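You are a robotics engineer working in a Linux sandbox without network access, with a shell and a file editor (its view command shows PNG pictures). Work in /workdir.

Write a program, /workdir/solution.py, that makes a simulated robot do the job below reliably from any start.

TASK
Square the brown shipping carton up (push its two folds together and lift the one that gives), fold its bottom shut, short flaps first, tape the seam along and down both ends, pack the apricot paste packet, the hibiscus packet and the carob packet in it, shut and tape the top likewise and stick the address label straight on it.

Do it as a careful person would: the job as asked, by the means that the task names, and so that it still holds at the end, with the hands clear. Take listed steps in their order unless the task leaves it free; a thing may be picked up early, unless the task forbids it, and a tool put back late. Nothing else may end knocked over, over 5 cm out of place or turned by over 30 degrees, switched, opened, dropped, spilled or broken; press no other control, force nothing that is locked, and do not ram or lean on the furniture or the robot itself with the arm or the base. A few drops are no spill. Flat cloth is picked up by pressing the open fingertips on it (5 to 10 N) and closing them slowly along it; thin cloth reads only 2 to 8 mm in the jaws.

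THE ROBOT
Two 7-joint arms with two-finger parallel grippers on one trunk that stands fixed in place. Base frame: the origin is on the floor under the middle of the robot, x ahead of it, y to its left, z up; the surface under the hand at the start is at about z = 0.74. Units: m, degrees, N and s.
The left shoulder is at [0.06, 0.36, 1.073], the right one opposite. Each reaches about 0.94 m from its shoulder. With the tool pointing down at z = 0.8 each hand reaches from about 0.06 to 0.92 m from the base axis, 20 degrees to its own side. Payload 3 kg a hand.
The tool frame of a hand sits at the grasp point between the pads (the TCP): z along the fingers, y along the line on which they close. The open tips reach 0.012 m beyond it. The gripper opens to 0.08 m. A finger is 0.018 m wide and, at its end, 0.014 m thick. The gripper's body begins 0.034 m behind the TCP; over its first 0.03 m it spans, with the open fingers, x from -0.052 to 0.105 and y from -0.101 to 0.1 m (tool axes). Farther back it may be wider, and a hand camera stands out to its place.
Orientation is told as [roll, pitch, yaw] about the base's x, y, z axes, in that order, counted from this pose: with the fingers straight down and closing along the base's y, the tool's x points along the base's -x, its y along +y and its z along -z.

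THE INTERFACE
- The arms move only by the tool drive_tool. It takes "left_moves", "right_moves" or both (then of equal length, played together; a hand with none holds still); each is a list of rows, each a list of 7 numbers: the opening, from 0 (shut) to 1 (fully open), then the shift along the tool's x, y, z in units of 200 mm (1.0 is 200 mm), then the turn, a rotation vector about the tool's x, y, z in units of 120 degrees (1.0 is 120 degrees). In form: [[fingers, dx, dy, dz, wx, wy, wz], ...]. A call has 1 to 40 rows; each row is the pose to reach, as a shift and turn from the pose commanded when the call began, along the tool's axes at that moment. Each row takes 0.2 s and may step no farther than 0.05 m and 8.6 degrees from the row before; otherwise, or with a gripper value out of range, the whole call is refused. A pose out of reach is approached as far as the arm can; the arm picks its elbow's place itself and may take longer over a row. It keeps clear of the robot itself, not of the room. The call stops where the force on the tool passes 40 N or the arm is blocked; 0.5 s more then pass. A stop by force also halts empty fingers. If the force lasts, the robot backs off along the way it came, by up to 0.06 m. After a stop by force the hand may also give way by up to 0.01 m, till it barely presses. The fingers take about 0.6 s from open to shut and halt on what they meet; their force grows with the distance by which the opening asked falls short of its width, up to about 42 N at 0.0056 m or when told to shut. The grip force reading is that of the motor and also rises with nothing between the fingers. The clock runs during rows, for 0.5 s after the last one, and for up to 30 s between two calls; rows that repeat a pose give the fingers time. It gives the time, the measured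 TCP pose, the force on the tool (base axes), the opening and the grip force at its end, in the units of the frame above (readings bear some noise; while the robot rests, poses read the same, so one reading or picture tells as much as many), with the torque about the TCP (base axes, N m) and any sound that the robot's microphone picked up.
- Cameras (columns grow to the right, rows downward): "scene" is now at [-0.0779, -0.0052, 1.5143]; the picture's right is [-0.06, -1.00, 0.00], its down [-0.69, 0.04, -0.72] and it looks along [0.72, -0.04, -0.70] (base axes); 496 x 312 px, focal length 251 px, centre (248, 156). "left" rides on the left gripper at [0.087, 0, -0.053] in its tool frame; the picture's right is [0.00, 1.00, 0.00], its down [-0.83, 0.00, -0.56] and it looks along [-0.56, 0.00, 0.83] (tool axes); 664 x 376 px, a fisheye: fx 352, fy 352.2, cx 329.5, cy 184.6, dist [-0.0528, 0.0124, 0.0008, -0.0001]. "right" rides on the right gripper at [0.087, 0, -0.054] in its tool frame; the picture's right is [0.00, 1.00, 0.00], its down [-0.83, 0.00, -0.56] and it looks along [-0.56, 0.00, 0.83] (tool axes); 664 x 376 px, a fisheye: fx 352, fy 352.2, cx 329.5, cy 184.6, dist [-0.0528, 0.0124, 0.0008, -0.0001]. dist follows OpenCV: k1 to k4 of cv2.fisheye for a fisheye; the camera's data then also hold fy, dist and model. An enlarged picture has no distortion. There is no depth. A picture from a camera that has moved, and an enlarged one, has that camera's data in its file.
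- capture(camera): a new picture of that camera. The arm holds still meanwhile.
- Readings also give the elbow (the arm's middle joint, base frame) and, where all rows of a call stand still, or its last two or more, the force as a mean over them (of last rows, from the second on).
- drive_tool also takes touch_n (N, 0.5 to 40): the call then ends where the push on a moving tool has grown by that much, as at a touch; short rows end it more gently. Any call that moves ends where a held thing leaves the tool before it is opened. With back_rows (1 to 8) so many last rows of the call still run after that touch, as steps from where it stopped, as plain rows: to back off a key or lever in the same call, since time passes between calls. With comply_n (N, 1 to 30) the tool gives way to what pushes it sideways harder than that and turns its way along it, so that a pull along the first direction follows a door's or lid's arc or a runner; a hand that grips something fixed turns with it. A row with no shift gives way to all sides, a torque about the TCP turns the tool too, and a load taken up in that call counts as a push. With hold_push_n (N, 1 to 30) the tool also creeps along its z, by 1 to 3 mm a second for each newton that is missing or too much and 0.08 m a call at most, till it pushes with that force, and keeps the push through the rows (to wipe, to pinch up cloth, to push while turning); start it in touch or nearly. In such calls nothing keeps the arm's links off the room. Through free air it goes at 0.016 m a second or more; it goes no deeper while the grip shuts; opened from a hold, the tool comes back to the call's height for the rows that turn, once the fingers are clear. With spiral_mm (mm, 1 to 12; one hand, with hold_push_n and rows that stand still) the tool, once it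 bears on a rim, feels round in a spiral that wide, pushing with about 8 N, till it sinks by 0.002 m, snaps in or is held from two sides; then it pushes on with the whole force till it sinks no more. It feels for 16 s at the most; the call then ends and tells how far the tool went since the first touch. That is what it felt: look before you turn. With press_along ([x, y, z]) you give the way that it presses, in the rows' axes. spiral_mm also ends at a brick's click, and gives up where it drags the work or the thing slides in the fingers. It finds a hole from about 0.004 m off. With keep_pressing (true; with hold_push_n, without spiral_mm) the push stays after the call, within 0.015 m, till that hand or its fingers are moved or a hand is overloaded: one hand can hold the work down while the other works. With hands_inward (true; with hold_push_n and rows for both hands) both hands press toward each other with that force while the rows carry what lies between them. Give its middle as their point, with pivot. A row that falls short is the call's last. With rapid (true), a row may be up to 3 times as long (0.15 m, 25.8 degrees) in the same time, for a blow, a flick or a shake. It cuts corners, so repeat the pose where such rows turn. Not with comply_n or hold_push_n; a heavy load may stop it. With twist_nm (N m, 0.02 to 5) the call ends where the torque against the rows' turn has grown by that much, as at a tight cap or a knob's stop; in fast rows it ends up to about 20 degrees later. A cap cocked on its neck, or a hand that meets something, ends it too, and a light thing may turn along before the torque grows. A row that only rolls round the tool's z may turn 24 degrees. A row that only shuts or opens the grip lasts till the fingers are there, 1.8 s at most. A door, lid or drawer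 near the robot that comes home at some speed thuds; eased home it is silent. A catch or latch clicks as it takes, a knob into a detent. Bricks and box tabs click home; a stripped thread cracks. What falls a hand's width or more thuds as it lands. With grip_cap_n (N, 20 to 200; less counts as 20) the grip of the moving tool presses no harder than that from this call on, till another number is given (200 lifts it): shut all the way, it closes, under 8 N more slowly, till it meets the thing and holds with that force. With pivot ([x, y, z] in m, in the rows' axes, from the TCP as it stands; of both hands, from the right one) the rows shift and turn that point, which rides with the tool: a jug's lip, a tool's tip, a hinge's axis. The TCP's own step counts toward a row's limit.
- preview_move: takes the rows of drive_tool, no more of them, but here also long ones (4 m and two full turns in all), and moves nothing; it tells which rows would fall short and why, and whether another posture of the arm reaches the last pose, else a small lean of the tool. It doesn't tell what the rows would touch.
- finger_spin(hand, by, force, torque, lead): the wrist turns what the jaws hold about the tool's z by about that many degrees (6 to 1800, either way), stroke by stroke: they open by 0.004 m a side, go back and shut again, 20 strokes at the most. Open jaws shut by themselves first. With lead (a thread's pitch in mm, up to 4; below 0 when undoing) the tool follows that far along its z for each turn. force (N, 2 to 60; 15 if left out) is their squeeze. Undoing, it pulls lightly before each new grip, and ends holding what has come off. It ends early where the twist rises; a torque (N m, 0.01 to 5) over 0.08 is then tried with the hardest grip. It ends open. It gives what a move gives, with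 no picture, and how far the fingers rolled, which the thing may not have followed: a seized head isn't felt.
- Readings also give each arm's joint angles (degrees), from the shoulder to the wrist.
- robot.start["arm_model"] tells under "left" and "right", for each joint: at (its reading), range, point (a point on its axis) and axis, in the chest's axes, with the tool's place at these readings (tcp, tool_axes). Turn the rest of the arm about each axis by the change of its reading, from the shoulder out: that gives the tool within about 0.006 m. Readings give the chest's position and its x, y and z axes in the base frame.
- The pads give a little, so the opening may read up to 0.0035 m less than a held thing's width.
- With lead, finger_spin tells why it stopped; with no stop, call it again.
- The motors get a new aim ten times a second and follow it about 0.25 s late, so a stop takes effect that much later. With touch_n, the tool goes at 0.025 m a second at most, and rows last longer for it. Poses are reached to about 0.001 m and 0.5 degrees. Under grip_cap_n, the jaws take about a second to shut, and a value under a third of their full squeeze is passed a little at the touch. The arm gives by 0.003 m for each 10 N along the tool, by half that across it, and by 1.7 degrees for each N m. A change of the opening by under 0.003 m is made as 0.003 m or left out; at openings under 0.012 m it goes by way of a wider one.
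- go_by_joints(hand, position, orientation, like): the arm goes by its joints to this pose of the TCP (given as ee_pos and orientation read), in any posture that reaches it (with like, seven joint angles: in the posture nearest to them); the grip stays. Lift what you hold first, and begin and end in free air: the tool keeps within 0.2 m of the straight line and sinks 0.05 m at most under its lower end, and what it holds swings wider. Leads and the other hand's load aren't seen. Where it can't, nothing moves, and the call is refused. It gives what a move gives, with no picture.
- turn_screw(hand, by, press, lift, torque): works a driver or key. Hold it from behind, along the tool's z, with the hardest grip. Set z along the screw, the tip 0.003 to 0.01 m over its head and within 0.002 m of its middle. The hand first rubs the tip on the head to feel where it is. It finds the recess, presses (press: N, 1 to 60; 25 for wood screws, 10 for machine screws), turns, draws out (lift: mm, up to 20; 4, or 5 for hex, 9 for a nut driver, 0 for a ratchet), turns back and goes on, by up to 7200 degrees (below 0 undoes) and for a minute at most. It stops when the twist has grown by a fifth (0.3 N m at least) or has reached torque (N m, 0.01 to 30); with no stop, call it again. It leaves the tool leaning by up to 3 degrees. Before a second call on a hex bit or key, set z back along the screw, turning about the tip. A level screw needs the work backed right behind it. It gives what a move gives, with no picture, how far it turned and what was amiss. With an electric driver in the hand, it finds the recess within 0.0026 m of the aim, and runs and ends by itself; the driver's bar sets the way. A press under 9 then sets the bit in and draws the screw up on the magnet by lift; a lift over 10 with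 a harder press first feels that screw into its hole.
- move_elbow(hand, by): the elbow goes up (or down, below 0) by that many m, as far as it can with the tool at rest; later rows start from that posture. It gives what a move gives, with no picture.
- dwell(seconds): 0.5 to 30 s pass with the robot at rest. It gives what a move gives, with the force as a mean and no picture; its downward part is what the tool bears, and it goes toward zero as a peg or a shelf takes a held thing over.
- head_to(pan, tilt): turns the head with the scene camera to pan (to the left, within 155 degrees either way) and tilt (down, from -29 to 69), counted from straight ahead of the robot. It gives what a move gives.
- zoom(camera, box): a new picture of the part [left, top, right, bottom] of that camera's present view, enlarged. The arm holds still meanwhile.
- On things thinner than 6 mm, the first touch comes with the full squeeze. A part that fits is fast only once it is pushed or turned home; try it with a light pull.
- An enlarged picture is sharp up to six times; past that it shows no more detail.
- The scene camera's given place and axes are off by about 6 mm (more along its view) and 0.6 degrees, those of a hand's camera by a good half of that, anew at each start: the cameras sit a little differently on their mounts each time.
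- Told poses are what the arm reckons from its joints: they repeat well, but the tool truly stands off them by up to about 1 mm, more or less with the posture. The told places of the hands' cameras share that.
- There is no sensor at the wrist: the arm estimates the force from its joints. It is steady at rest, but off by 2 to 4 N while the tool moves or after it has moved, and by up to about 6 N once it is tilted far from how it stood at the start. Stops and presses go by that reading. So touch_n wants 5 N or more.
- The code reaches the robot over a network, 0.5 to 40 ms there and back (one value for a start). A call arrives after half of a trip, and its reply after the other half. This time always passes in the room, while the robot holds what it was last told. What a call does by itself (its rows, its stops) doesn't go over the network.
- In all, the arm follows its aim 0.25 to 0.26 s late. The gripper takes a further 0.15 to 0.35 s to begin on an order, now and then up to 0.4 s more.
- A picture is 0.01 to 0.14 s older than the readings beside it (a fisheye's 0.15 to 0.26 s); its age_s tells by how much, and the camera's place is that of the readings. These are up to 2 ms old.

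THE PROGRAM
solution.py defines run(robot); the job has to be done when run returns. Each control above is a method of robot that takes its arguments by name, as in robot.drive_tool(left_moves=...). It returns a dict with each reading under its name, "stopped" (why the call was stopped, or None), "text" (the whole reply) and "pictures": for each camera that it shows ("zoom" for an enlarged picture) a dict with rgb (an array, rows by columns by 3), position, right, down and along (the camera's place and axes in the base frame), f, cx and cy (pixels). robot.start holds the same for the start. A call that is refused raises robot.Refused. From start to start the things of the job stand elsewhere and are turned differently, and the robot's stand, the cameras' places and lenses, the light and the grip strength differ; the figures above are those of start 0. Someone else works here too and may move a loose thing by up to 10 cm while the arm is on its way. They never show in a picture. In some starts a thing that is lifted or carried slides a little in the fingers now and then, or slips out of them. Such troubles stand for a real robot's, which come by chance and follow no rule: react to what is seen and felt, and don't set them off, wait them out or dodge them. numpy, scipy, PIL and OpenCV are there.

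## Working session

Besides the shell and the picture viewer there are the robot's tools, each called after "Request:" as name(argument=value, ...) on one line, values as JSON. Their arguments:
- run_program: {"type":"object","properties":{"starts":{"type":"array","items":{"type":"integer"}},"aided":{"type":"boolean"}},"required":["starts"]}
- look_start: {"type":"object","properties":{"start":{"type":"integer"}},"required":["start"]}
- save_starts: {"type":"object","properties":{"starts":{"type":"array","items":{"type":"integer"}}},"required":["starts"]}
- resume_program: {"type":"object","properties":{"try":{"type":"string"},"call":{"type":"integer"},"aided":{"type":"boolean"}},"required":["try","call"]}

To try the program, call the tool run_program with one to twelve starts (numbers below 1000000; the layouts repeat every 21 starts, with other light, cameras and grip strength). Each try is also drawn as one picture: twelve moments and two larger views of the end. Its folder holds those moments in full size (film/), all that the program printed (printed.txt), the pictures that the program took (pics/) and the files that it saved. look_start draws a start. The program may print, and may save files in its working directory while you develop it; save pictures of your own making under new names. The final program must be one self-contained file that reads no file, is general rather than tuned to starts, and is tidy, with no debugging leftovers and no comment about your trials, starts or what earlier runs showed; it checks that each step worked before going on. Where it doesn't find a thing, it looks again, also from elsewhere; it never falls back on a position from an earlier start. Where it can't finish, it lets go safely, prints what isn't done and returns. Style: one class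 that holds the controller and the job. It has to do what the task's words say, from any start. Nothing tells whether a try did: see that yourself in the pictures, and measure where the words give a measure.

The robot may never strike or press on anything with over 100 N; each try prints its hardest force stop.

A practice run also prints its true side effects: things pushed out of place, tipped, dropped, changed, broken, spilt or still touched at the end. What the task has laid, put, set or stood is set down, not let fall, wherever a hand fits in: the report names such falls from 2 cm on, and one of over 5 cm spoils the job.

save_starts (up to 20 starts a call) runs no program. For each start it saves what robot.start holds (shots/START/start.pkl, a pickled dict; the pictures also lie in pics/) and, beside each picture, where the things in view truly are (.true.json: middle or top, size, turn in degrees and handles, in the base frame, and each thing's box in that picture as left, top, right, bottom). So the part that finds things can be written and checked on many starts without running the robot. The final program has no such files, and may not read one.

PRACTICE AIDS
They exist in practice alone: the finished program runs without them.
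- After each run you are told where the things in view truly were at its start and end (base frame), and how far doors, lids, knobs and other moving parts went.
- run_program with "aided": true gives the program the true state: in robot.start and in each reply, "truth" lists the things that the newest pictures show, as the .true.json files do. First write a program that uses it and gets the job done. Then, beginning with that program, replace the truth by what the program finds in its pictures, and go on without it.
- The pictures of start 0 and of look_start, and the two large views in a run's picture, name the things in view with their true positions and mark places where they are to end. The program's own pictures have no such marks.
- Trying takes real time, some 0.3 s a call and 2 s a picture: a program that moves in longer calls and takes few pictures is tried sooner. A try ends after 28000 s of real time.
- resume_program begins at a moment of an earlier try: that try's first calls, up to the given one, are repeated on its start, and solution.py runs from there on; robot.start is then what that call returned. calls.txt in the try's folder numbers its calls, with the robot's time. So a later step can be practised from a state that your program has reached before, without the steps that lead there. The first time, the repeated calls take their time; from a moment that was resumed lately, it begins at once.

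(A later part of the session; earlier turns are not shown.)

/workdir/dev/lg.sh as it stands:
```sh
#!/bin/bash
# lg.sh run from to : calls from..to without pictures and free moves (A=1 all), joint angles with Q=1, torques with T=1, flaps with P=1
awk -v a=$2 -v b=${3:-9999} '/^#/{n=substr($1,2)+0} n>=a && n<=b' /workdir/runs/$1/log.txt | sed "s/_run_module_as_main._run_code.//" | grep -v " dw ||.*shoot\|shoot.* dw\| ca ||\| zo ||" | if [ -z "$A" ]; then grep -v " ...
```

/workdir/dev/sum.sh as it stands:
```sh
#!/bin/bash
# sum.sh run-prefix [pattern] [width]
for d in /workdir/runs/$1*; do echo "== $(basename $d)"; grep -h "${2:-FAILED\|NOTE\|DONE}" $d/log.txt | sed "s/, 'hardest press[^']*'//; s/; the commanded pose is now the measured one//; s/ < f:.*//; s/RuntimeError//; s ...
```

Request:
run_program(starts=[1,4,16,14,12,15,18,2,22,25], aided=true)

```text
start 1: the program ran to its end; ended at 695 s after 329 calls; force stops 0; side effects: parcel back bottom is still touched; parcel front bottom is still touched; parcel gun is still touched; picture: runs/091_start1/film.png
truly, at the start (base frame, m): brown shipping carton middle [0.64, 0.334, 0.742], turned 55.0 degrees; apricot paste packet middle [0.452, 0.559, 0.759], turned -117.0 degrees; brown shipping carton inside top [0.677, 0.308, 0.813], turned 55.0 degrees; hibiscus packet middle [0.376, 0.597, 0.764], turned -117.0 degrees; carob packet middle [0.3, 0.635, 0.762], turned -117.0 degrees; address label middle [0.802, 0.165, 0.815], turned -59.0 degrees; packet tray middle [0.376, 0.597, 0.746], turned 153.0 degrees; brown shipping carton left top flap middle [0.553, 0.352, 0.748], turned to 0.0 degrees (shut 90.0, open 0.0); brown shipping carton front top flap middle [0.57, 0.383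, 0.742], turned to 0.0 degrees (shut 90.0, open 0.0); brown shipping carton back top flap middle [0.649, 0.498, 0.751], turned to 0.0 degrees (shut 90.0, open 0.0); brown shipping carton left wall middle [0.62, 0.305, 0.748], turned to 2.0 degrees (shut 90.0, open 0.0); brown shipping carton left bottom flap middle [0.688, 0.258, 0.748], turned to 0.0 degrees (shut 90.0, open 0.0); red tape gun middle [0.501, 0.777, 0.769], turned -51.0 degrees; label feeder middle [0.825, 0.178, 0.777], turned -59.0 degrees; brown shipping carton back wall middle [0.72, 0.449, 0.751], turned to 178.0 degrees (shut 90.0, open 0.0)
truly, at the end (base frame, m): brown shipping carton middle [0.519, 0.443, 0.861], turned -162.0 degrees; apricot paste packet middle [0.428, 0.556, 0.759], turned -121.0 degrees; brown shipping carton inside top [0.54, 0.375, 0.906], turned -162.0 degrees; hibiscus packet middle [0.356, 0.6, 0.764], turned -121.0 degrees; carob packet middle [0.283, 0.643, 0.762], turned -121.0 degrees; address label middle [0.804, 0.163, 0.815], turned -58.0 degrees; brown shipping carton left bottom flap middle [0.605, 0.397, 0.908], turned to 90.0 degrees (shut 90.0, open 0.0); red tape gun middle [0.275, 0.324, 1.001], turned 9.0 degrees; brown shipping carton front bottom flap middle [0.53, 0.409, 0.912], turned to 90.3 degrees (shut 90.0, open 0.0); brown shipping carton back bottom flap middle [0.545, 0.339, 0.912], turned to 90.3 degrees (shut 90.0, open 0.0); brown shipping carton left wall middle [0.639, 0.406, 0.861], turned to 87.2 degrees (shut 90.0, open 0.0); brown shipping carton back wall middle [0.556, 0.305, 0.861], turned to 92.8 degrees (shut 90.0, open 0.0); brown shipping carton right bottom flap middle [0.47, 0.351, 0.908], turned to 90.0 degrees (shut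 90.0, open 0.0); brown shipping carton right wall middle [0.435, 0.342, 0.861], turned to 87.2 degrees (shut 90.0, open 0.0); brown shipping carton front top flap middle [0.519, 0.443, 0.775], turned to 0.1 degrees (shut 90.0, open 0.0); brown shipping carton back top flap middle [0.556, 0.305, 0.775], turned to 1.5 degrees (shut 90.0, open 0.0)
truly, parts that move: brown shipping carton left top flap turns from 90 (shut) to 0 (open) degrees: 0 at the start, 0 to 0 on the way, 0 at the end; brown shipping carton front top flap turns from 90 (shut) to 0 (open) degrees: 0 at the start, -0.5 to 1 on the way, 0.1 at the end; brown shipping carton back top flap turns from 90 (shut) to 0 (open) degrees: 0 at the start, -0.9 to 1.5 on the way, 1.5 at the end; brown shipping carton left wall turns from 90 (shut) to 0 (open) degrees: 2 at the start, 2 to 135 on the way, 87.2 at the end; brown shipping carton left bottom flap turns from 90 (shut) to 0 (open) degrees: 0 at the start, -0.3 to 147.5 on the way, 90 at the end; brown shipping carton back wall turns from 90 (shut) to 0 (open) degrees: 178 at the start, 45 to 178 on the way, 92.8 at the end; brown shipping carton front bottom flap turns from 90 (shut) to 0 (open) degrees: 0 at the start, -0.2 to 90.3 on the way, 90.3 at the end; brown shipping carton back bottom flap turns from 90 (shut) to 0 (open) degrees: 0 at the start, 0 to 90.3 on the way, 90.3 at the end
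Could not tape the bottom: the left hand fell short of its goal
Could not tape the bottom: the tape gun was not where it had been seen
GAVE UP 7 tape the bottom the left hand fell short of its goal

start 4: the program ran to its end; ended at 511 s after 224 calls; force stops 0; side effects: none; picture: runs/091_start4/film.png
truly, at the start (base frame, m): brown shipping carton middle [0.562, 0.435, 0.742], turned -45.0 degrees; apricot paste packet middle [0.277, 0.714, 0.759], turned 42.0 degrees; brown shipping carton inside top [0.53, 0.404, 0.813], turned -45.0 degrees; hibiscus packet middle [0.334, 0.651, 0.764], turned 42.0 degrees; carob packet middle [0.391, 0.588, 0.762], turned 42.0 degrees; address label middle [0.824, 0.167, 0.815], turned -58.0 degrees; brown shipping carton left bottom flap middle [0.479, 0.402, 0.748], turned to 0.0 degrees (shut 90.0, open 0.0); packet tray middle [0.334, 0.651, 0.746], turned -48.0 degrees; brown shipping carton left wall middle [0.537, 0.46, 0.748], turned to 2.0 degrees (shut 90.0, open 0.0); brown shipping carton front bottom flap middle [0.501, 0.374, 0.742], turned to 0.0 degrees (shut 90.0, open 0.0); brown shipping carton left top flap middle [0.595, 0.519, 0.748], turned to 0.0 degrees (shut 90.0, open 0.0); brown shipping carton front top flap middle [0.623, 0.497, 0.742], turned to 0.0 degrees (shut 90.0, open 0.0); red tape gun middle [0.459, 0.831, 0.769], turned -59.0 degrees; brown shipping carton back bottom flap middle [0.6, 0.275, 0.751], turned to 0.0 degrees (shut 90.0, open 0.0); brown shipping carton right bottom flap middle [0.628, 0.253, 0.744], turned to -0.0 degrees (shut 90.0, open 0.0); brown shipping carton back wall middle [0.661, 0.337, 0.751], turned to 178.0 degrees (shut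 90.0, open 0.0)
truly, at the end (base frame, m): brown shipping carton middle [0.531, 0.44, 0.861], turned -166.0 degrees; apricot paste packet middle [0.277, 0.714, 0.759], turned 42.0 degrees; brown shipping carton inside top [0.548, 0.37, 0.906], turned -166.0 degrees; hibiscus packet middle [0.334, 0.651, 0.764], turned 42.0 degrees; carob packet middle [0.391, 0.588, 0.762], turned 42.0 degrees; address label middle [0.824, 0.167, 0.815], turned -58.0 degrees; packet tray middle [0.334, 0.651, 0.746], turned -48.0 degrees; red tape gun middle [0.465, 0.82, 0.769], turned -58.0 degrees
truly, parts that move: brown shipping carton left bottom flap turns from 90 (shut) to 0 (open) degrees: 0 at the start, 0 to 149 on the way, 90 at the end; brown shipping carton left wall turns from 90 (shut) to 0 (open) degrees: 2 at the start, 2 to 135 on the way, 87.3 at the end; brown shipping carton front bottom flap turns from 90 (shut) to 0 (open) degrees: 0 at the start, -1.5 to 90.3 on the way, 90.3 at the end; brown shipping carton left top flap turns from 90 (shut) to 0 (open) degrees: 0 at the start, 0 to 0 on the way, 0 at the end; brown shipping carton front top flap turns from 90 (shut) to 0 (open) degrees: 0 at the start, -0.4 to 1.4 on the way, 0.7 at the end; brown shipping carton back bottom flap turns from 90 (shut) to 0 (open) degrees: 0 at the start, -1.2 to 90.3 on the way, 90.3 at the end; brown shipping carton right bottom flap turns from 90 (shut) to 0 (open) degrees: -0 at the start, -0 to 148.3 on the way, 90 at the end; brown shipping carton back wall turns from 90 (shut) to 0 (open) degrees: 178 at the start, 45 to 178 on the way, 92.7 at the end
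The carton is packed, taped and labelled.

start 16: the program ran to its end; ended at 410 s after 189 calls; force stops 0; side effects: parcel gun is still touched; picture: runs/091_start16/film.png
truly, at the start (base frame, m): brown shipping carton middle [0.587, 0.387, 0.742], turned -44.0 degrees; apricot paste packet middle [0.299, 0.68, 0.759], turned 39.0 degrees; brown shipping carton inside top [0.555, 0.355, 0.813], turned -44.0 degrees; hibiscus packet middle [0.353, 0.614, 0.764], turned 39.0 degrees; carob packet middle [0.407, 0.548, 0.762], turned 39.0 degrees; address label middle [0.802, 0.111, 0.815], turned -32.0 degrees; brown shipping carton left bottom flap middle [0.504, 0.353, 0.748], turned to 0.0 degrees (shut 90.0, open 0.0); brown shipping carton front bottom flap middle [0.526, 0.325, 0.742], turned to 0.0 degrees (shut 90.0, open 0.0); brown shipping carton left wall middle [0.561, 0.412, 0.748], turned to 2.0 degrees (shut 90.0, open 0.0); packet tray middle [0.353, 0.614, 0.746], turned -51.0 degrees; brown shipping carton left top flap middle [0.619, 0.471, 0.748], turned to 0.0 degrees (shut 90.0, open 0.0); brown shipping carton front top flap middle [0.647, 0.449, 0.742], turned to 0.0 degrees (shut 90.0, open 0.0); brown shipping carton back bottom flap middle [0.626, 0.228, 0.751], turned to 0.0 degrees (shut 90.0, open 0.0); brown shipping carton right bottom flap middle [0.654, 0.206, 0.744], turned to -0.0 degrees (shut 90.0, open 0.0); brown shipping carton back wall middle [0.687, 0.289, 0.751], turned to 178.0 degrees (shut 90.0, open 0.0); red tape gun middle [0.484, 0.776, 0.769], turned -45.0 degrees
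truly, at the end (base frame, m): brown shipping carton middle [0.517, 0.444, 0.861], turned -165.0 degrees; apricot paste packet middle [0.299, 0.68, 0.759], turned 39.0 degrees; brown shipping carton inside top [0.535, 0.375, 0.906], turned -165.0 degrees; hibiscus packet middle [0.353, 0.614, 0.764], turned 39.0 degrees; carob packet middle [0.407, 0.548, 0.762], turned 39.0 degrees; address label middle [0.802, 0.111, 0.815], turned -32.0 degrees; red tape gun middle [0.267, 0.321, 0.98], turned 5.0 degrees; brown shipping carton right wall middle [0.429, 0.346, 0.861], turned to 87.2 degrees (shut 90.0, open 0.0); brown shipping carton right bottom flap middle [0.464, 0.354, 0.907], turned to 91.3 degrees (shut 90.0, open 0.0); brown shipping carton front bottom flap middle [0.524, 0.416, 0.934], turned to 53.2 degrees (shut 90.0, open 0.0); brown shipping carton back bottom flap middle [0.54, 0.331, 0.934], turned to 53.1 degrees (shut 90.0, open 0.0); brown shipping carton right top flap middle [0.429, 0.347, 0.779], turned to -0.0 degrees (shut 90.0, open 0.0); brown shipping carton back wall middle [0.547, 0.304, 0.861], turned to 92.8 degrees (shut 90.0, open 0.0); brown shipping carton left bottom flap middle [0.601, 0.394, 0.909], turned to 89.3 degrees (shut 90.0, open 0.0); brown shipping carton front top flap middle [0.517, 0.443, 0.775], turned to 1.0 degrees (shut 90.0, open 0.0); brown shipping carton back top flap middle [0.547, 0.304, 0.775], turned to 0.9 degrees (shut 90.0, open 0.0)
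truly, parts that move: brown shipping carton left bottom flap turns from 90 (shut) to 0 (open) degrees: 0 at the start, 0 to 146.8 on the way, 89.3 at the end; brown shipping carton front bottom flap turns from 90 (shut) to 0 (open) degrees: 0 at the start, -1.5 to 90.3 on the way, 53.2 at the end; brown shipping carton left wall turns from 90 (shut) to 0 (open) degrees: 2 at the start, 2 to 135 on the way, 87.2 at the end; brown shipping carton left top flap turns from 90 (shut) to 0 (open) degrees: 0 at the start, 0 to 0 on the way, 0 at the end; brown shipping carton front top flap turns from 90 (shut) to 0 (open) degrees: 0 at the start, -0.3 to 1.7 on the way, 1 at the end; brown shipping carton back bottom flap turns from 90 (shut) to 0 (open) degrees: 0 at the start, -1.5 to 90.3 on the way, 53.1 at the end; brown shipping carton right bottom flap turns from 90 (shut) to 0 (open) degrees: -0 at the start, -0 to 151.4 on the way, 91.3 at the end; brown shipping carton back wall turns from 90 (shut) to 0 (open) degrees: 178 at the start, 45 to 178 on the way, 92.8 at the end
Could not tape the bottom: the left hand fell short of its goal
Could not tape the bottom: the left hand fell short of its goal
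GAVE UP 7 tape the bottom the left hand fell short of its goal

start 14: the program ran to its end; ended at 508 s after 235 calls; force stops 1, the hardest at 40 N; side effects: none; picture: runs/091_start14/film.png
truly, at the start (base frame, m): brown shipping carton middle [0.697, 0.092, 0.742], turned -78.0 degrees; apricot paste packet middle [0.686, 0.349, 0.759], turned 171.0 degrees; brown shipping carton inside top [0.653, 0.083, 0.813], turned -78.0 degrees; hibiscus packet middle [0.699, 0.433, 0.764], turned 171.0 degrees; carob packet middle [0.712, 0.517, 0.762], turned 171.0 degrees; address label middle [0.66, -0.321, 0.815], turned -56.0 degrees; brown shipping carton back bottom flap middle [0.641, -0.062, 0.751], turned to 0.0 degrees (shut 90.0, open 0.0); brown shipping carton back wall middle [0.725, -0.045, 0.751], turned to 178.0 degrees (shut 90.0, open 0.0); label feeder middle [0.681, -0.306, 0.777], turned -56.0 degrees; brown shipping carton front bottom flap middle [0.612, 0.075, 0.742], turned to 0.0 degrees (shut 90.0, open 0.0); brown shipping carton left bottom flap middle [0.609, 0.11, 0.748], turned to 0.0 degrees (shut 90.0, open 0.0); packet tray middle [0.699, 0.433, 0.746], turned 81.0 degrees; brown shipping carton back top flap middle [0.81, -0.027, 0.751], turned to 0.0 degrees (shut 90.0, open 0.0); brown shipping carton left wall middle [0.69, 0.127, 0.748], turned to 2.0 degrees (shut 90.0, open 0.0); brown shipping carton front top flap middle [0.781, 0.11, 0.742], turned to 0.0 degrees (shut 90.0, open 0.0); brown shipping carton left top flap middle [0.77, 0.144, 0.748], turned to 0.0 degrees (shut 90.0, open 0.0)
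truly, at the end (base frame, m): brown shipping carton middle [0.656, 0.059, 0.861], turned -154.0 degrees; apricot paste packet middle [0.686, 0.349, 0.759], turned 171.0 degrees; brown shipping carton inside top [0.687, -0.005, 0.906], turned -154.0 degrees; hibiscus packet middle [0.699, 0.433, 0.764], turned 171.0 degrees; carob packet middle [0.712, 0.517, 0.762], turned 171.0 degrees; address label middle [0.66, -0.321, 0.815], turned -56.0 degrees; label feeder middle [0.681, -0.306, 0.777], turned -56.0 degrees; packet tray middle [0.699, 0.433, 0.746], turned 81.0 degrees
truly, parts that move: brown shipping carton back bottom flap turns from 90 (shut) to 0 (open) degrees: 0 at the start, 0 to 90.3 on the way, 90.2 at the end; brown shipping carton back wall turns from 90 (shut) to 0 (open) degrees: 178 at the start, 45 to 178 on the way, 92.8 at the end; brown shipping carton front bottom flap turns from 90 (shut) to 0 (open) degrees: 0 at the start, -0.2 to 90.4 on the way, 90.3 at the end; brown shipping carton left bottom flap turns from 90 (shut) to 0 (open) degrees: 0 at the start, 0 to 147.7 on the way, 90 at the end; brown shipping carton back top flap turns from 90 (shut) to 0 (open) degrees: 0 at the start, -0.3 to 2.7 on the way, 0.1 at the end; brown shipping carton left wall turns from 90 (shut) to 0 (open) degrees: 2 at the start, 2 to 135 on the way, 87.2 at the end; brown shipping carton front top flap turns from 90 (shut) to 0 (open) degrees: 0 at the start, 0 to 1.8 on the way, 1.7 at the end; brown shipping carton left top flap turns from 90 (shut) to 0 (open) degrees: 0 at the start, -0.5 to 0 on the way, -0.4 at the end
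Could not square the carton up: stopped in row 21 (left hand): the force on the tool passed its limit at 40 N (the readings are from after the stop); the commanded pose is now the measured one
The carton is packed, taped and labelled.

start 12: the program ran to its end; ended at 494 s after 233 calls; force stops 0; side effects: none; picture: runs/091_start12/film.png
truly, at the start (base frame, m): brown shipping carton middle [0.715, -0.007, 0.742], turned -110.0 degrees; apricot paste packet middle [0.677, 0.433, 0.759], turned 6.0 degrees; brown shipping carton inside top [0.673, 0.008, 0.813], turned -110.0 degrees; hibiscus packet middle [0.686, 0.349, 0.764], turned 6.0 degrees; carob packet middle [0.695, 0.264, 0.762], turned 6.0 degrees; address label middle [0.648, -0.343, 0.815], turned -91.0 degrees; brown shipping carton back wall middle [0.667, -0.139, 0.751], turned to 178.0 degrees (shut 90.0, open 0.0); brown shipping carton back bottom flap middle [0.586, -0.109, 0.751], turned to 0.0 degrees (shut 90.0, open 0.0); brown shipping carton right bottom flap middle [0.578, -0.143, 0.744], turned to -0.0 degrees (shut 90.0, open 0.0); brown shipping carton back top flap middle [0.748, -0.168, 0.751], turned to 0.0 degrees (shut 90.0, open 0.0); packet tray middle [0.686, 0.349, 0.746], turned -84.0 degrees; label feeder middle [0.674, -0.344, 0.777], turned -91.0 degrees; brown shipping carton front bottom flap middle [0.634, 0.022, 0.742], turned to 0.0 degrees (shut 90.0, open 0.0); brown shipping carton left wall middle [0.727, 0.026, 0.748], turned to 2.0 degrees (shut 90.0, open 0.0); brown shipping carton front top flap middle [0.796, -0.037, 0.742], turned to 0.0 degrees (shut 90.0, open 0.0); brown shipping carton left bottom flap middle [0.65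, 0.054, 0.748], turned to 0.0 degrees (shut 90.0, open 0.0)
truly, at the end (base frame, m): brown shipping carton middle [0.643, 0.03, 0.861], turned -154.0 degrees; apricot paste packet middle [0.677, 0.433, 0.759], turned 6.0 degrees; brown shipping carton inside top [0.675, -0.034, 0.906], turned -154.0 degrees; hibiscus packet middle [0.686, 0.349, 0.764], turned 6.0 degrees; carob packet middle [0.694, 0.266, 0.762], turned 5.0 degrees; address label middle [0.648, -0.343, 0.815], turned -91.0 degrees; label feeder middle [0.674, -0.344, 0.777], turned -91.0 degrees; brown shipping carton right bottom flap middle [0.608, -0.068, 0.908], turned to 90.0 degrees (shut 90.0, open 0.0); brown shipping carton right wall middle [0.576, -0.082, 0.861], turned to 87.2 degrees (shut 90.0, open 0.0)
truly, parts that move: brown shipping carton back wall turns from 90 (shut) to 0 (open) degrees: 178 at the start, 45 to 178 on the way, 92.8 at the end; brown shipping carton back bottom flap turns from 90 (shut) to 0 (open) degrees: 0 at the start, 0 to 90.3 on the way, 90.2 at the end; brown shipping carton right bottom flap turns from 90 (shut) to 0 (open) degrees: -0 at the start, -0 to 146.1 on the way, 90 at the end; brown shipping carton back top flap turns from 90 (shut) to 0 (open) degrees: 0 at the start, -0.1 to 2.1 on the way, 1.1 at the end; brown shipping carton front bottom flap turns from 90 (shut) to 0 (open) degrees: 0 at the start, -0.2 to 90.4 on the way, 90.3 at the end; brown shipping carton left wall turns from 90 (shut) to 0 (open) degrees: 2 at the start, 2 to 135 on the way, 87.2 at the end; brown shipping carton front top flap turns from 90 (shut) to 0 (open) degrees: 0 at the start, 0 to 1.3 on the way, 0.7 at the end; brown shipping carton left bottom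 flap turns from 90 (shut) to 0 (open) degrees: 0 at the start, 0 to 148.4 on the way, 90 at the end
The carton is packed, taped and labelled.

start 15: the program ran to its end; ended at 645 s after 306 calls; force stops 0; side effects: none; picture: runs/091_start15/film.png
truly, at the start (base frame, m): brown shipping carton middle [0.7, 0.03, 0.742], turned -87.0 degrees; apricot paste packet middle [0.661, 0.418, 0.759], turned 16.0 degrees; brown shipping carton inside top [0.656, 0.027, 0.813], turned -87.0 degrees; hibiscus packet middle [0.685, 0.337, 0.764], turned 16.0 degrees; carob packet middle [0.709, 0.255, 0.762], turned 16.0 degrees; address label middle [0.645, -0.434, 0.815], turned -66.0 degrees; brown shipping carton back bottom flap middle [0.622, -0.115, 0.751], turned to 0.0 degrees (shut 90.0, open 0.0); packet tray middle [0.685, 0.337, 0.746], turned -74.0 degrees; brown shipping carton back wall middle [0.709, -0.11, 0.751], turned to 178.0 degrees (shut 90.0, open 0.0); brown shipping carton left bottom flap middle [0.616, 0.06, 0.748], turned to 0.0 degrees (shut 90.0, open 0.0); brown shipping carton front bottom flap middle [0.614, 0.025, 0.742], turned to 0.0 degrees (shut 90.0, open 0.0); brown shipping carton left wall middle [0.698, 0.065, 0.748], turned to 2.0 degrees (shut 90.0, open 0.0); label feeder middle [0.668, -0.424, 0.777], turned -66.0 degrees; brown shipping carton back top flap middle [0.795, -0.105, 0.751], turned to 0.0 degrees (shut 90.0, open 0.0); brown shipping carton left top flap middle [0.78, 0.07, 0.748], turned to 0.0 degrees (shut 90.0, open 0.0); red tape gun middle [0.89, 0.296, 0.769], turned -96.0 degrees
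truly, at the end (base frame, m): brown shipping carton middle [0.659, 0.054, 0.861], turned -152.0 degrees; apricot paste packet middle [0.661, 0.418, 0.759], turned 16.0 degrees; brown shipping carton inside top [0.692, -0.009, 0.906], turned -152.0 degrees; hibiscus packet middle [0.685, 0.337, 0.764], turned 16.0 degrees; carob packet middle [0.709, 0.255, 0.762], turned 16.0 degrees; address label middle [0.645, -0.434, 0.815], turned -66.0 degrees; label feeder middle [0.668, -0.424, 0.777], turned -66.0 degrees; packet tray middle [0.685, 0.337, 0.746], turned -74.0 degrees; brown shipping carton front bottom flap middle [0.676, 0.023, 0.912], turned to 90.3 degrees (shut 90.0, open 0.0)
truly, parts that move: brown shipping carton back bottom flap turns from 90 (shut) to 0 (open) degrees: 0 at the start, -1.5 to 90.4 on the way, 90.2 at the end; brown shipping carton back wall turns from 90 (shut) to 0 (open) degrees: 178 at the start, 45 to 178 on the way, 92.8 at the end; brown shipping carton left bottom flap turns from 90 (shut) to 0 (open) degrees: 0 at the start, 0 to 148.3 on the way, 90 at the end; brown shipping carton front bottom flap turns from 90 (shut) to 0 (open) degrees: 0 at the start, -1.5 to 90.4 on the way, 90.3 at the end; brown shipping carton left wall turns from 90 (shut) to 0 (open) degrees: 2 at the start, 2 to 135 on the way, 87.2 at the end; brown shipping carton back top flap turns from 90 (shut) to 0 (open) degrees: 0 at the start, -0.1 to 2.4 on the way, 1 at the end; brown shipping carton left top flap turns from 90 (shut) to 0 (open) degrees: 0 at the start, 0 to 0 on the way, -0 at the end; brown shipping carton right wall turns from 90 (shut) to 0 (open) degrees: 2 at the start, 2 to 135 on the way, 87.2 at the end
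Could not tape the bottom: the tape did not stick to the far end
The carton is packed, taped and labelled.

start 18: the program ran to its end; ended at 154 s after 71 calls; force stops 1, the hardest at 40 N; side effects: none; picture: runs/091_start18/film.png
truly, at the start (base frame, m): brown shipping carton middle [0.739, 0.056, 0.742], turned -103.0 degrees; apricot paste packet middle [0.711, 0.249, 0.759], turned -168.0 degrees; brown shipping carton inside top [0.695, 0.067, 0.813], turned -103.0 degrees; hibiscus packet middle [0.694, 0.333, 0.764], turned -168.0 degrees; carob packet middle [0.677, 0.416, 0.762], turned -168.0 degrees; address label middle [0.65, -0.31, 0.815], turned -116.0 degrees; packet tray middle [0.694, 0.333, 0.746], turned 102.0 degrees; label feeder middle [0.674, -0.321, 0.777], turned -116.0 degrees; brown shipping carton left bottom flap middle [0.666, 0.11, 0.748], turned to 0.0 degrees (shut 90.0, open 0.0); brown shipping carton back bottom flap middle [0.622, -0.06, 0.751], turned to 0.0 degrees (shut 90.0, open 0.0); brown shipping carton back wall middle [0.706, -0.08, 0.751], turned to 178.0 degrees (shut 90.0, open 0.0); brown shipping carton front bottom flap middle [0.655, 0.076, 0.742], turned to 0.0 degrees (shut 90.0, open 0.0); brown shipping carton left wall middle [0.747, 0.091, 0.748], turned to 2.0 degrees (shut 90.0, open 0.0); brown shipping carton back top flap middle [0.79, -0.1, 0.751], turned to 0.0 degrees (shut 90.0, open 0.0); red tape gun middle [0.9, 0.389, 0.769], turned -88.0 degrees; brown shipping carton left top flap middle [0.827, 0.072, 0.748], turned to 0.0 degrees (shut 90.0, open 0.0)
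truly, at the end (base frame, m): brown shipping carton middle [0.754, 0.078, 0.861], turned -113.0 degrees; apricot paste packet middle [0.711, 0.249, 0.759], turned -168.0 degrees; brown shipping carton inside top [0.82, 0.05, 0.906], turned -113.0 degrees; hibiscus packet middle [0.694, 0.333, 0.764], turned -168.0 degrees; carob packet middle [0.677, 0.416, 0.762], turned -168.0 degrees; address label middle [0.65, -0.31, 0.815], turned -116.0 degrees; label feeder middle [0.674, -0.321, 0.777], turned -116.0 degrees
truly, parts that move: brown shipping carton left bottom flap turns from 90 (shut) to 0 (open) degrees: 0 at the start, 0 to 0 on the way, 0 at the end; brown shipping carton back bottom flap turns from 90 (shut) to 0 (open) degrees: 0 at the start, 0 to 0 on the way, 0 at the end; brown shipping carton back wall turns from 90 (shut) to 0 (open) degrees: 178 at the start, 111.3 to 178 on the way, 149.6 at the end; brown shipping carton front bottom flap turns from 90 (shut) to 0 (open) degrees: 0 at the start, -0.1 to 0.1 on the way, -0.1 at the end; brown shipping carton left wall turns from 90 (shut) to 0 (open) degrees: 2 at the start, 2 to 68.7 on the way, 30.4 at the end; brown shipping carton back top flap turns from 90 (shut) to 0 (open) degrees: 0 at the start, 0 to 0 on the way, -0 at the end; brown shipping carton left top flap turns from 90 (shut) to 0 (open) degrees: 0 at the start, 0 to 0 on the way, 0 at the end; brown shipping carton right wall turns from 90 (shut) to 0 (open) degrees: 2 at the start, 2 to 68.7 on the way, 30.4 at the end
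Could not square the carton up: stopped in row 27 (left hand): the force on the tool passed its limit at 40 N (the readings are from after the stop); the commanded pose is now the measured one
Could not square the carton up: the carton does not have the shape that it should
GAVE UP 3 square the carton up the carton does not have the shape that it should

start 2: the program ran to its end; ended at 481 s after 223 calls; force stops 0; side effects: none; picture: runs/091_start2/film.png
truly, at the start (base frame, m): brown shipping carton middle [0.753, 0.003, 0.742], turned -89.0 degrees; apricot paste packet middle [0.663, 0.355, 0.759], turned 5.0 degrees; brown shipping carton inside top [0.708, 0.002, 0.813], turned -89.0 degrees; hibiscus packet middle [0.67, 0.27, 0.764], turned 5.0 degrees; carob packet middle [0.677, 0.185, 0.762], turned 5.0 degrees; address label middle [0.703, -0.332, 0.815], turned -114.0 degrees; packet tray middle [0.67, 0.27, 0.746], turned -85.0 degrees; brown shipping carton back bottom flap middle [0.669, -0.138, 0.751], turned to 0.0 degrees (shut 90.0, open 0.0); label feeder middle [0.727, -0.342, 0.777], turned -114.0 degrees; brown shipping carton back wall middle [0.755, -0.137, 0.751], turned to 178.0 degrees (shut 90.0, open 0.0); brown shipping carton front bottom flap middle [0.666, 0.002, 0.742], turned to 0.0 degrees (shut 90.0, open 0.0); brown shipping carton left bottom flap middle [0.67, 0.037, 0.748], turned to 0.0 degrees (shut 90.0, open 0.0); red tape gun middle [0.871, 0.351, 0.769], turned -93.0 degrees; brown shipping carton left wall middle [0.752, 0.038, 0.748], turned to 2.0 degrees (shut 90.0, open 0.0); brown shipping carton back top flap middle [0.841, -0.135, 0.751], turned to 0.0 degrees (shut 90.0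, open 0.0); brown shipping carton left top flap middle [0.834, 0.04, 0.748], turned to 0.0 degrees (shut 90.0, open 0.0)
truly, at the end (base frame, m): brown shipping carton middle [0.719, -0.082, 0.861], turned 27.0 degrees; apricot paste packet middle [0.663, 0.355, 0.759], turned 5.0 degrees; brown shipping carton inside top [0.687, -0.018, 0.906], turned 27.0 degrees; hibiscus packet middle [0.67, 0.27, 0.764], turned 5.0 degrees; carob packet middle [0.677, 0.185, 0.762], turned 5.0 degrees; address label middle [0.703, -0.332, 0.815], turned -114.0 degrees
truly, parts that move: brown shipping carton back bottom flap turns from 90 (shut) to 0 (open) degrees: 0 at the start, 0 to 90.4 on the way, 90.3 at the end; brown shipping carton back wall turns from 90 (shut) to 0 (open) degrees: 178 at the start, 45 to 178 on the way, 92.7 at the end; brown shipping carton front bottom flap turns from 90 (shut) to 0 (open) degrees: 0 at the start, -0.3 to 90.3 on the way, 90.3 at the end; brown shipping carton left bottom flap turns from 90 (shut) to 0 (open) degrees: 0 at the start, 0 to 141.5 on the way, 90 at the end; brown shipping carton left wall turns from 90 (shut) to 0 (open) degrees: 2 at the start, 2 to 135 on the way, 87.3 at the end; brown shipping carton back top flap turns from 90 (shut) to 0 (open) degrees: 0 at the start, -0.3 to 1.6 on the way, 1.1 at the end; brown shipping carton left top flap turns from 90 (shut) to 0 (open) degrees: 0 at the start, 0 to 0 on the way, -0 at the end; brown shipping carton right bottom flap turns from 90 (shut) to 0 (open) degrees: -0 at the start, -0 to 150 on the way, 90 at the end
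The carton is packed, taped and labelled.

start 22: the program ran to its end; ended at 582 s after 262 calls; force stops 0; side effects: none; picture: runs/091_start22/film.png
truly, at the start (base frame, m): brown shipping carton middle [0.641, 0.333, 0.742], turned 55.0 degrees; apricot paste packet middle [0.452, 0.558, 0.759], turned -117.0 degrees; brown shipping carton inside top [0.677, 0.308, 0.813], turned 55.0 degrees; hibiscus packet middle [0.376, 0.597, 0.764], turned -117.0 degrees; carob packet middle [0.3, 0.635, 0.762], turned -117.0 degrees; address label middle [0.802, 0.164, 0.815], turned -59.0 degrees; packet tray middle [0.376, 0.597, 0.746], turned 153.0 degrees; brown shipping carton left top flap middle [0.553, 0.352, 0.748], turned to 0.0 degrees (shut 90.0, open 0.0); brown shipping carton front top flap middle [0.57, 0.383, 0.742], turned to 0.0 degrees (shut 90.0, open 0.0); brown shipping carton left wall middle [0.621, 0.305, 0.748], turned to 2.0 degrees (shut 90.0, open 0.0); brown shipping carton left bottom flap middle [0.688, 0.258, 0.748], turned to 0.0 degrees (shut 90.0, open 0.0); brown shipping carton back top flap middle [0.649, 0.498, 0.751], turned to 0.0 degrees (shut 90.0, open 0.0); brown shipping carton front bottom flap middle [0.712, 0.284, 0.742], turned to 0.0 degrees (shut 90.0, open 0.0); red tape gun middle [0.501, 0.776, 0.769], turned -51.0 degrees
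truly, at the end (base frame, m): brown shipping carton middle [0.555, 0.297, 0.861], turned 7.0 degrees; apricot paste packet middle [0.452, 0.558, 0.759], turned -117.0 degrees; brown shipping carton inside top [0.546, 0.368, 0.906], turned 7.0 degrees; hibiscus packet middle [0.376, 0.597, 0.764], turned -117.0 degrees; carob packet middle [0.3, 0.635, 0.762], turned -117.0 degrees; address label middle [0.803, 0.164, 0.815], turned -59.0 degrees; packet tray middle [0.376, 0.597, 0.746], turned 153.0 degrees; red tape gun middle [0.515, 0.77, 0.769], turned -49.0 degrees
truly, parts that move: brown shipping carton left top flap turns from 90 (shut) to 0 (open) degrees: 0 at the start, 0 to 0 on the way, 0 at the end; brown shipping carton front top flap turns from 90 (shut) to 0 (open) degrees: 0 at the start, -0.3 to 1.9 on the way, 0.6 at the end; brown shipping carton left wall turns from 90 (shut) to 0 (open) degrees: 2 at the start, 2 to 135 on the way, 87.2 at the end; brown shipping carton left bottom flap turns from 90 (shut) to 0 (open) degrees: 0 at the start, 0 to 146.3 on the way, 90 at the end; brown shipping carton back top flap turns from 90 (shut) to 0 (open) degrees: 0 at the start, -0.6 to 1.7 on the way, 0.8 at the end; brown shipping carton front bottom flap turns from 90 (shut) to 0 (open) degrees: 0 at the start, 0 to 90.3 on the way, 90.3 at the end; brown shipping carton right top flap turns from 90 (shut) to 0 (open) degrees: -0 at the start, -0 to -0 on the way, 0 at the end; brown shipping carton back wall turns from 90 (shut) to 0 (open) degrees: 178 at the start, 45 to 178 on the way, 92.8 at the end
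The carton is packed, taped and labelled.

start 25: the program ran to its end; ended at 528 s after 235 calls; force stops 0; side effects: none; picture: runs/091_start25/film.png
truly, at the start (base frame, m): brown shipping carton middle [0.562, 0.436, 0.742], turned -45.0 degrees; apricot paste packet middle [0.277, 0.714, 0.759], turned 42.0 degrees; brown shipping carton inside top [0.53, 0.404, 0.813], turned -45.0 degrees; hibiscus packet middle [0.334, 0.651, 0.764], turned 42.0 degrees; carob packet middle [0.391, 0.588, 0.762], turned 42.0 degrees; address label middle [0.824, 0.167, 0.815], turned -58.0 degrees; brown shipping carton left wall middle [0.537, 0.46, 0.748], turned to 2.0 degrees (shut 90.0, open 0.0); brown shipping carton left bottom flap middle [0.479, 0.402, 0.748], turned to 0.0 degrees (shut 90.0, open 0.0); brown shipping carton front bottom flap middle [0.501, 0.374, 0.742], turned to 0.0 degrees (shut 90.0, open 0.0); brown shipping carton left top flap middle [0.595, 0.519, 0.748], turned to 0.0 degrees (shut 90.0, open 0.0); brown shipping carton front top flap middle [0.622, 0.497, 0.742], turned to 0.0 degrees (shut 90.0, open 0.0); packet tray middle [0.334, 0.651, 0.746], turned -48.0 degrees; brown shipping carton back bottom flap middle [0.6, 0.276, 0.751], turned to 0.0 degrees (shut 90.0, open 0.0); brown shipping carton right bottom flap middle [0.628, 0.254, 0.744], turned to -0.0 degrees (shut 90.0, open 0.0); brown shipping carton back wall middle [0.661, 0.337, 0.751], turned to 178.0 degrees (shut 90.0, open 0.0); brown shipping carton back top flap middle [0.722, 0.398, 0.751], turned to 0.0 degrees (shut 90.0, open 0.0)
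truly, at the end (base frame, m): brown shipping carton middle [0.602, 0.386, 0.861], turned -169.0 degrees; apricot paste packet middle [0.277, 0.714, 0.759], turned 42.0 degrees; brown shipping carton inside top [0.616, 0.315, 0.906], turned -169.0 degrees; hibiscus packet middle [0.334, 0.651, 0.764], turned 42.0 degrees; carob packet middle [0.391, 0.588, 0.762], turned 42.0 degrees; address label middle [0.824, 0.167, 0.815], turned -58.0 degrees; packet tray middle [0.334, 0.651, 0.746], turned -48.0 degrees; red tape gun middle [0.473, 0.819, 0.769], turned -57.0 degrees
truly, parts that move: brown shipping carton left wall turns from 90 (shut) to 0 (open) degrees: 2 at the start, 2 to 135 on the way, 87.2 at the end; brown shipping carton left bottom flap turns from 90 (shut) to 0 (open) degrees: 0 at the start, 0 to 146.8 on the way, 90.1 at the end; brown shipping carton front bottom flap turns from 90 (shut) to 0 (open) degrees: 0 at the start, -0.2 to 90.4 on the way, 90.3 at the end; brown shipping carton left top flap turns from 90 (shut) to 0 (open) degrees: 0 at the start, 0 to 0 on the way, 0 at the end; brown shipping carton front top flap turns from 90 (shut) to 0 (open) degrees: 0 at the start, 0 to 1.3 on the way, 1.3 at the end; brown shipping carton back bottom flap turns from 90 (shut) to 0 (open) degrees: 0 at the start, 0 to 90.4 on the way, 90.3 at the end; brown shipping carton right bottom flap turns from 90 (shut) to 0 (open) degrees: -0 at the start, -0 to 150.6 on the way, 90.7 at the end; brown shipping carton back wall turns from 90 (shut) to 0 (open) degrees: 178 at the start, 45 to 178 on the way, 92.8 at the end
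The carton is packed, taped and labelled.
```

```bash
cd /workdir; dev/sum.sh 091 "FAILED\|NOTE\|DONE\|PLAN dock\|BACKOFF" 250; for d in runs/091*; do echo $d $(grep -h SAG $d/log.txt | awk '{printf "%s ", $2}'); done
```

```text
== 091_start1
   PLAN dock_cost [537 373 14] [2.8 5.7 2.3 8.2 0.9 0.2 0.6] far 63
   NOTE 210 ["left hand out of reach: row 19 (row 19: the arm would meet the robot's body; short by 0.015 m and 1.0 degrees)"]
FAILED 7 ('the left hand fell short of its goal') | move:693 < run_tape:1416 < tape:1361
   NOTE 218 ["left hand out of reach: row 4 (row 4: the arm would meet the robot's body; short by 0.011 m and 0.0 degrees)"]
   NOTE 219 ["left hand out of reach: row 1 (row 1: the arm would meet the robot's body; short by 0.017 m and 0.0 degrees)"]
   NOTE 220 ["left hand out of reach: row 1 (row 1: the arm would meet the robot's body; short by 0.014 m and 0.0 degrees)"]
BACKOFF FAILED ('the left hand fell short of its goal')
   NOTE 222 ["left hand out of reach: row 1 (row 1: the arm would meet the robot's body; short by 0.014 m and 0.0 degrees)"]
   NOTE 223 ["left hand out of reach: row 1 (row 1: the arm would meet the robot's body; short by 0.017 m and 0.0 degrees)"]
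   NOTE 224 ["left hand out of reach: row 1 (row 1: the arm would meet the robot's body; short by 0.014 m and 0.0 degrees)"]
BACKOFF FAILED ('the left hand fell short of its goal')
FAILED 7 ('the tape gun was not where it had been seen') | reach_for:1090 < take:1275 < tape:1353
   NOTE 329 ["left hand out of reach: row 18 (row 18: the arm would meet the robot's body; short by 0.017 m and 2.0 degrees)"]
FAILED 7 ('the left hand fell short of its goal') | move:693 < run_tape:1416 < tape:1361
== 091_start12
   PLAN dock_cost [670 -31 25] [0.0 1.1 0.1 1.5 0.1 0.4 0.5] far 63
   NOTE 212 ['left hand out of reach: row 2 (row 2: joint 7 at its end; short by 0.004 m and 1.0 degrees)']
DONE t=494
== 091_start14
   PLAN dock_cost [686 -7 28] [0.1 1.1 0.1 1.5 0.1 0.4 0.5] far 63
   NOTE 55 ['stopped in row 21 (left hand): the force on the tool passed its limit at 40 N']
FAILED 3 ('stopped in row 21 (left hand): the force on the tool passed its limit at 40 N') | move:693 < square_up:1156
   NOTE 204 ['left hand out of reach: row 31 (row 31: joint 7 at its end; short by 0.003 m and 1.0 degrees)']
   NOTE 205 ['left hand out of reach: row 2 (row 2: joint 7 at its end; short by 0.004 m and 1.0 degrees)']
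   NOTE 206 ['left hand out of reach: row 2 (row 2: joint 7 at its end; short by 0.004 m and 1.0 degrees)']
   NOTE 214 ['left hand out of reach: row 7 (row 7: joint 7 at its end; short by 0.004 m and 1.0 degrees)']
DONE t=508
== 091_start15
   PLAN dock_cost [686 -4 27] [0.1 1.5 0.1 1.5 0.1 0.4 0.4] far 63
   NOTE 185 ['left hand out of reach: row 4 (row 4: joint 7 at its end; short by 0.003 m and 1.0 degrees)']
FAILED 7 ('the tape did not stick to the far end') | run_tape:1441 < tape:1361
   NOTE 250 ['the right forearm leant on something, up to 7 N']
   NOTE 251 ['the right forearm leant on something, up to 6 N']
   NOTE 284 ['left hand out of reach: row 5 (row 5: joint 7 at its end; short by 0.003 m and 0.0 degrees)']
DONE t=645
== 091_start16
   PLAN dock_cost [541 374 13] [6.3 4.9 2.6 7.0 0.8 0.3 0.6] far 63
   NOTE 161 ["left hand out of reach: row 19 (row 19: the arm would meet the robot's body; short by 0.003 m and 0.0 degrees)", 'the left upper arm leant on something, up to 6 N']
FAILED 7 ('the left hand fell short of its goal') | move:693 < run_tape:1416 < tape:1361
   NOTE 162 ['the left upper arm leant on something, up to 5 N']
   NOTE 163 ['the left upper arm leant on something, up to 5 N']
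   NOTE 164 ['the left upper arm leant on something, up to 5 N']
   NOTE 165 ['the left upper arm leant on something, up to 5 N']
   NOTE 166 ['the left upper arm leant on something, up to 5 N']
   NOTE 167 ['the left upper arm leant on something, up to 5 N']
   NOTE 168 ['the left upper arm leant on something, up to 5 N']
   NOTE 169 ["left hand out of reach: row 1 (row 1: the arm would meet the robot's body; short by 0.016 m and 0.0 degrees)", 'the left upper arm leant on something, up to 6 N']
   NOTE 170 ["left hand out of reach: row 1 (row 1: the arm would meet the robot's body; short by 0.017 m and 0.0 degrees)", 'the left upper arm leant on something, up to 5 N']
   NOTE 171 ["left hand out of reach: row 1 (row 1: the arm would meet the robot's body; short by 0.016 m and 0.0 degrees)", 'the left upper arm leant on something, up to 5 N']
BACKOFF FAILED ('the left hand fell short of its goal')
== 091_start18
   PLAN dock_cost [686 1 27] [0.1 1.1 0.1 1.5 0.1 0.4 0.6] far 63
   NOTE 58 ['stopped in row 27 (left hand): the force on the tool passed its limit at 40 N']
FAILED 3 ('stopped in row 27 (left hand): the force on the tool passed its limit at 40 N') | move:693 < square_up:1156
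FAILED 3 ('the carton does not have the shape that it should') | see_carton:1020 < see_carton:1622 < see_tube:1114 < lay_out:1124 < square_up:1148
FAILED 3 ('the carton does not have the shape that it should') | see_carton:1020 < see_carton:1622 < see_tube:1114 < lay_out:1124 < square_up:1148
== 091_start2
   PLAN dock_cost [685 -16 27] [0.3 1.2 0.1 1.5 0.1 0.4 1.5] far 63
   NOTE 193 ['left hand out of reach: row 29 (row 29: joint 7 at its end; short by 0.004 m and 1.0 degrees)']
   NOTE 194 ['left hand out of reach: row 2 (row 2: joint 7 at its end; short by 0.005 m and 1.0 degrees)']
   NOTE 195 ['left hand out of reach: row 2 (row 2: joint 7 at its end; short by 0.005 m and 2.0 degrees)']
   NOTE 196 ['left hand out of reach: row 2 (row 2: joint 7 at its end; short by 0.003 m and 1.0 degrees)']
   NOTE 197 ['left hand out of reach: row 2 (row 2: joint 7 at its end; short by 0.004 m and 2.0 degrees)']
DONE t=481
== 091_start22
   PLAN dock_cost [549 372 5] [3.0 2.1 1.4 2.3 0.6 0.3 0.4] far 55
DONE t=582
== 091_start25
   PLAN dock_cost [609 317 10] [4.1 2.5 2.2 3.5 0.8 0.2 0.3] far 55
DONE t=528
== 091_start4
   PLAN dock_cost [544 371 13] [3.2 5.6 2.5 7.0 0.8 0.2 1.1] far 63
DONE t=511
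runs/091_start1 0.9 1.3 0.1 3.1 9.9 2.6
runs/091_start12 1.8 1.2 2.8
runs/091_start14 1.8 2.2 2.2
runs/091_start15 2.7 4.3 2.2 3.4 3.7 1.6
runs/091_start16 2.2 6.4 6.4
runs/091_start18
runs/091_start2 1.4 3.0 2.5
runs/091_start22 2.2 7.7 8.3
runs/091_start25 -0.5 -0.3 -0.3
runs/091_start4 0.6 0.5 0.3
```

```bash
cd /workdir && for r in 14 18; do T=1 P=1 W=250 dev/lg.sh 091_start$r 28 62 | grep -v "SPOT\|approach" | sed 's/square_up.//; s/ T\[[^]]*\]//g' | cut -c1-190 | tail -n +5; done; grep -h "grip_force" runs/091_start2/calls.txt | head -3; head -40 runs/091_start2/calls.txt | tail -9 | cut -c1-200
```

```text
   PLAN dock_cost [686 -7 28] [0.1 1.1 0.1 1.5 0.1 0.4 0.5] far 63
STEP 3 square the carton up at call 33 t=41
#34 t-1 work.attempt.lay_out.see_tube.see_flat.see.shoot.shoot zo REAL19 ||  C[697 92 742] y-78 t0
   SEE flat_model 0.80 [710 23] [282] err [-1.5 -0.9 -0.4]
   PLAN squaring_cost [726 35 -78] [0.2 0.0 0.1 0.1] far 63
#39 lay_out.drag L[712 23 764] F[-4 1 14] o80.0 || lw=2 C[698 92 742] y-78 t0
#40 lay_out.drag L[727 33 765] F[-3 -3 13] o80.0 || lw=2 C[712 101 742] y-78 t0
#41 lay_out.drag L[726 37 796] F[-0 2 -0] o80.0 || lw=2 C[712 102 742] y-78 t0
   SEE flat_model 0.80 [727 33] [282] err [0.4 -0.7 0.3]
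#51 lower L[685 224 753] F[-0 0 1] o20.5 | R[770 -161 759] F[-1 2 -0] o56.0 || lw=2 C[712 102 742] y-78 t0
#52 squeeze_folds L[690 212 753] F[-4 13 4] o20.5 | R[768 -149 759] F[3 -12 -2] o56.0 || lw=2 C[713 101 742] y-78 t0
#53 squeeze_folds L[690 211 753] F[-8 25 6] o20.5 | R[769 -149 759] F[5 -22 -2] o56.0 || lw=2 C[714 101 742] y-78 t0
#54 squeeze_folds L[691 211 753] F[-9 28 6] o20.5 | R[769 -149 760] F[5 -27 -2] o56.0 || lw=2 C[714 101 742] y-78 t0
#55 L[696 173 753] F[0 3 -2] o20.3 | R[767 -150 856] F[-1 -0 1] o56.0 || lw=45 C[721 60 743] y-78 t0
   NOTE 55 ['stopped in row 21 (left hand): the force on the tool passed its limit at 40 N']
FAILED 3 RuntimeError('stopped in row 21 (left hand): the force on the tool passed its limit at 40 N') | move:693 < 1156 < f:1650
#56 BACK.wait dw || lw=45 C[721 60 743] y-78 t0
#57 BACK L[696 173 753] F[0 3 -1] o48.1 || lw=44 C[719 60 743] y-78 t1
#58 BACK L[696 175 782] F[-1 4 -2] o48.1 || lw=49 C[719 63 759] y-78 t6
#59 BACK R[768 -149 856] F[-1 -1 -0] o56.0 || lw=49 C[719 63 759] y-78 t6
#60 BACK R[767 -153 886] F[-0 -0 -2] o56.0 || lw=40 C[719 61 775] y-78 t2
   NOTE 62 ['heard: thud']
   PLAN dock_cost [686 1 27] [0.1 1.1 0.1 1.5 0.1 0.4 0.6] far 63
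STEP 3 square the carton up at call 34 t=46
#35 t-1 work.attempt.lay_out.see_tube.see_flat.see.shoot.shoot zo REAL16 ||  C[739 56 742] y-103 t0
   SEE flat_model 0.81 [722 -11] [257] err [-1.3 0.8 -0.3]
   PLAN squaring_cost [791 -25 -87] [0.9 0.0 0.1 0.1] far 63
#40 lay_out.drag R[723 -7 768] F[-3 -3 14] o79.9 || lw=2 rw=2 C[740 57 742] y-103 t0
#41 lay_out.drag R[792 -20 768] F[-1 2 10] o79.9 || lw=2 rw=2 C[792 46 742] y-89 t0
#42 lay_out.drag R[790 -21 798] F[0 0 -0] o79.9 || lw=2 rw=2 C[790 45 742] y-89 t0
   SEE flat_model 0.78 [793 -25] [271] err [1.5 0.3 0.0]
#53 lower L[790 172 753] F[-1 -0 1] o19.6 | R[798 -221 758] F[0 0 -0] o56.0 || lw=2 rw=2 C[790 45 742] y-89 t0
#54 squeeze_folds L[792 160 753] F[-1 13 2] o19.6 | R[799 -209 758] F[-0 -13 -2] o56.0 || lw=2 rw=2 C[792 46 742] y-89 t0
#55 squeeze_folds L[792 160 753] F[-2 21 3] o19.6 | R[799 -209 758] F[-0 -22 -1] o56.0 || lw=2 rw=2 C[792 46 742] y-89 t0
#56 squeeze_folds L[793 159 753] F[-2 28 4] o19.6 | R[801 -209 759] F[0 -28 -2] o56.0 || lw=2 rw=2 C[793 46 742] y-89 t0
#57 squeeze_folds L[793 159 753] F[-2 28 4] o19.6 | R[801 -209 759] F[-0 -29 -2] o56.0 || lw=2 rw=2 C[793 46 742] y-89 t0
#58 L[792 93 754] F[-1 2 2] o19.6 | R[799 -210 877] F[0 -1 0] o56.0 || lw=61 rw=61 C[792 -25 745] y-89 t1
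   NOTE 58 ['stopped in row 27 (left hand): the force on the tool passed its limit at 40 N']
FAILED 3 RuntimeError('stopped in row 27 (left hand): the force on the tool passed its limit at 40 N') | move:693 < 1156 < f:1650
#59 BACK.wait dw || lw=61 rw=61 C[792 -25 745] y-89 t1
#60 BACK L[792 93 754] F[-0 2 2] o47.6 || lw=60 rw=60 C[791 -26 742] y-89 t0
#61 BACK L[792 102 783] F[-0 2 -1] o47.6 || lw=62 rw=62 C[791 -17 758] y-89 t6
#62 BACK R[799 -210 877] F[0 -2 0] o56.0 || lw=62 rw=62 C[791 -18 758] y-89 t6
32 32.4 s zoom
33 42.8 s drive_tool
34 44.9 s drive_tool
35 74.9 s zoom
36 89.4 s drive_tool
37 91.6 s go_by_joints
38 93.0 s go_by_joints
39 95.9 s drive_tool
40 98.2 s drive_tool
```

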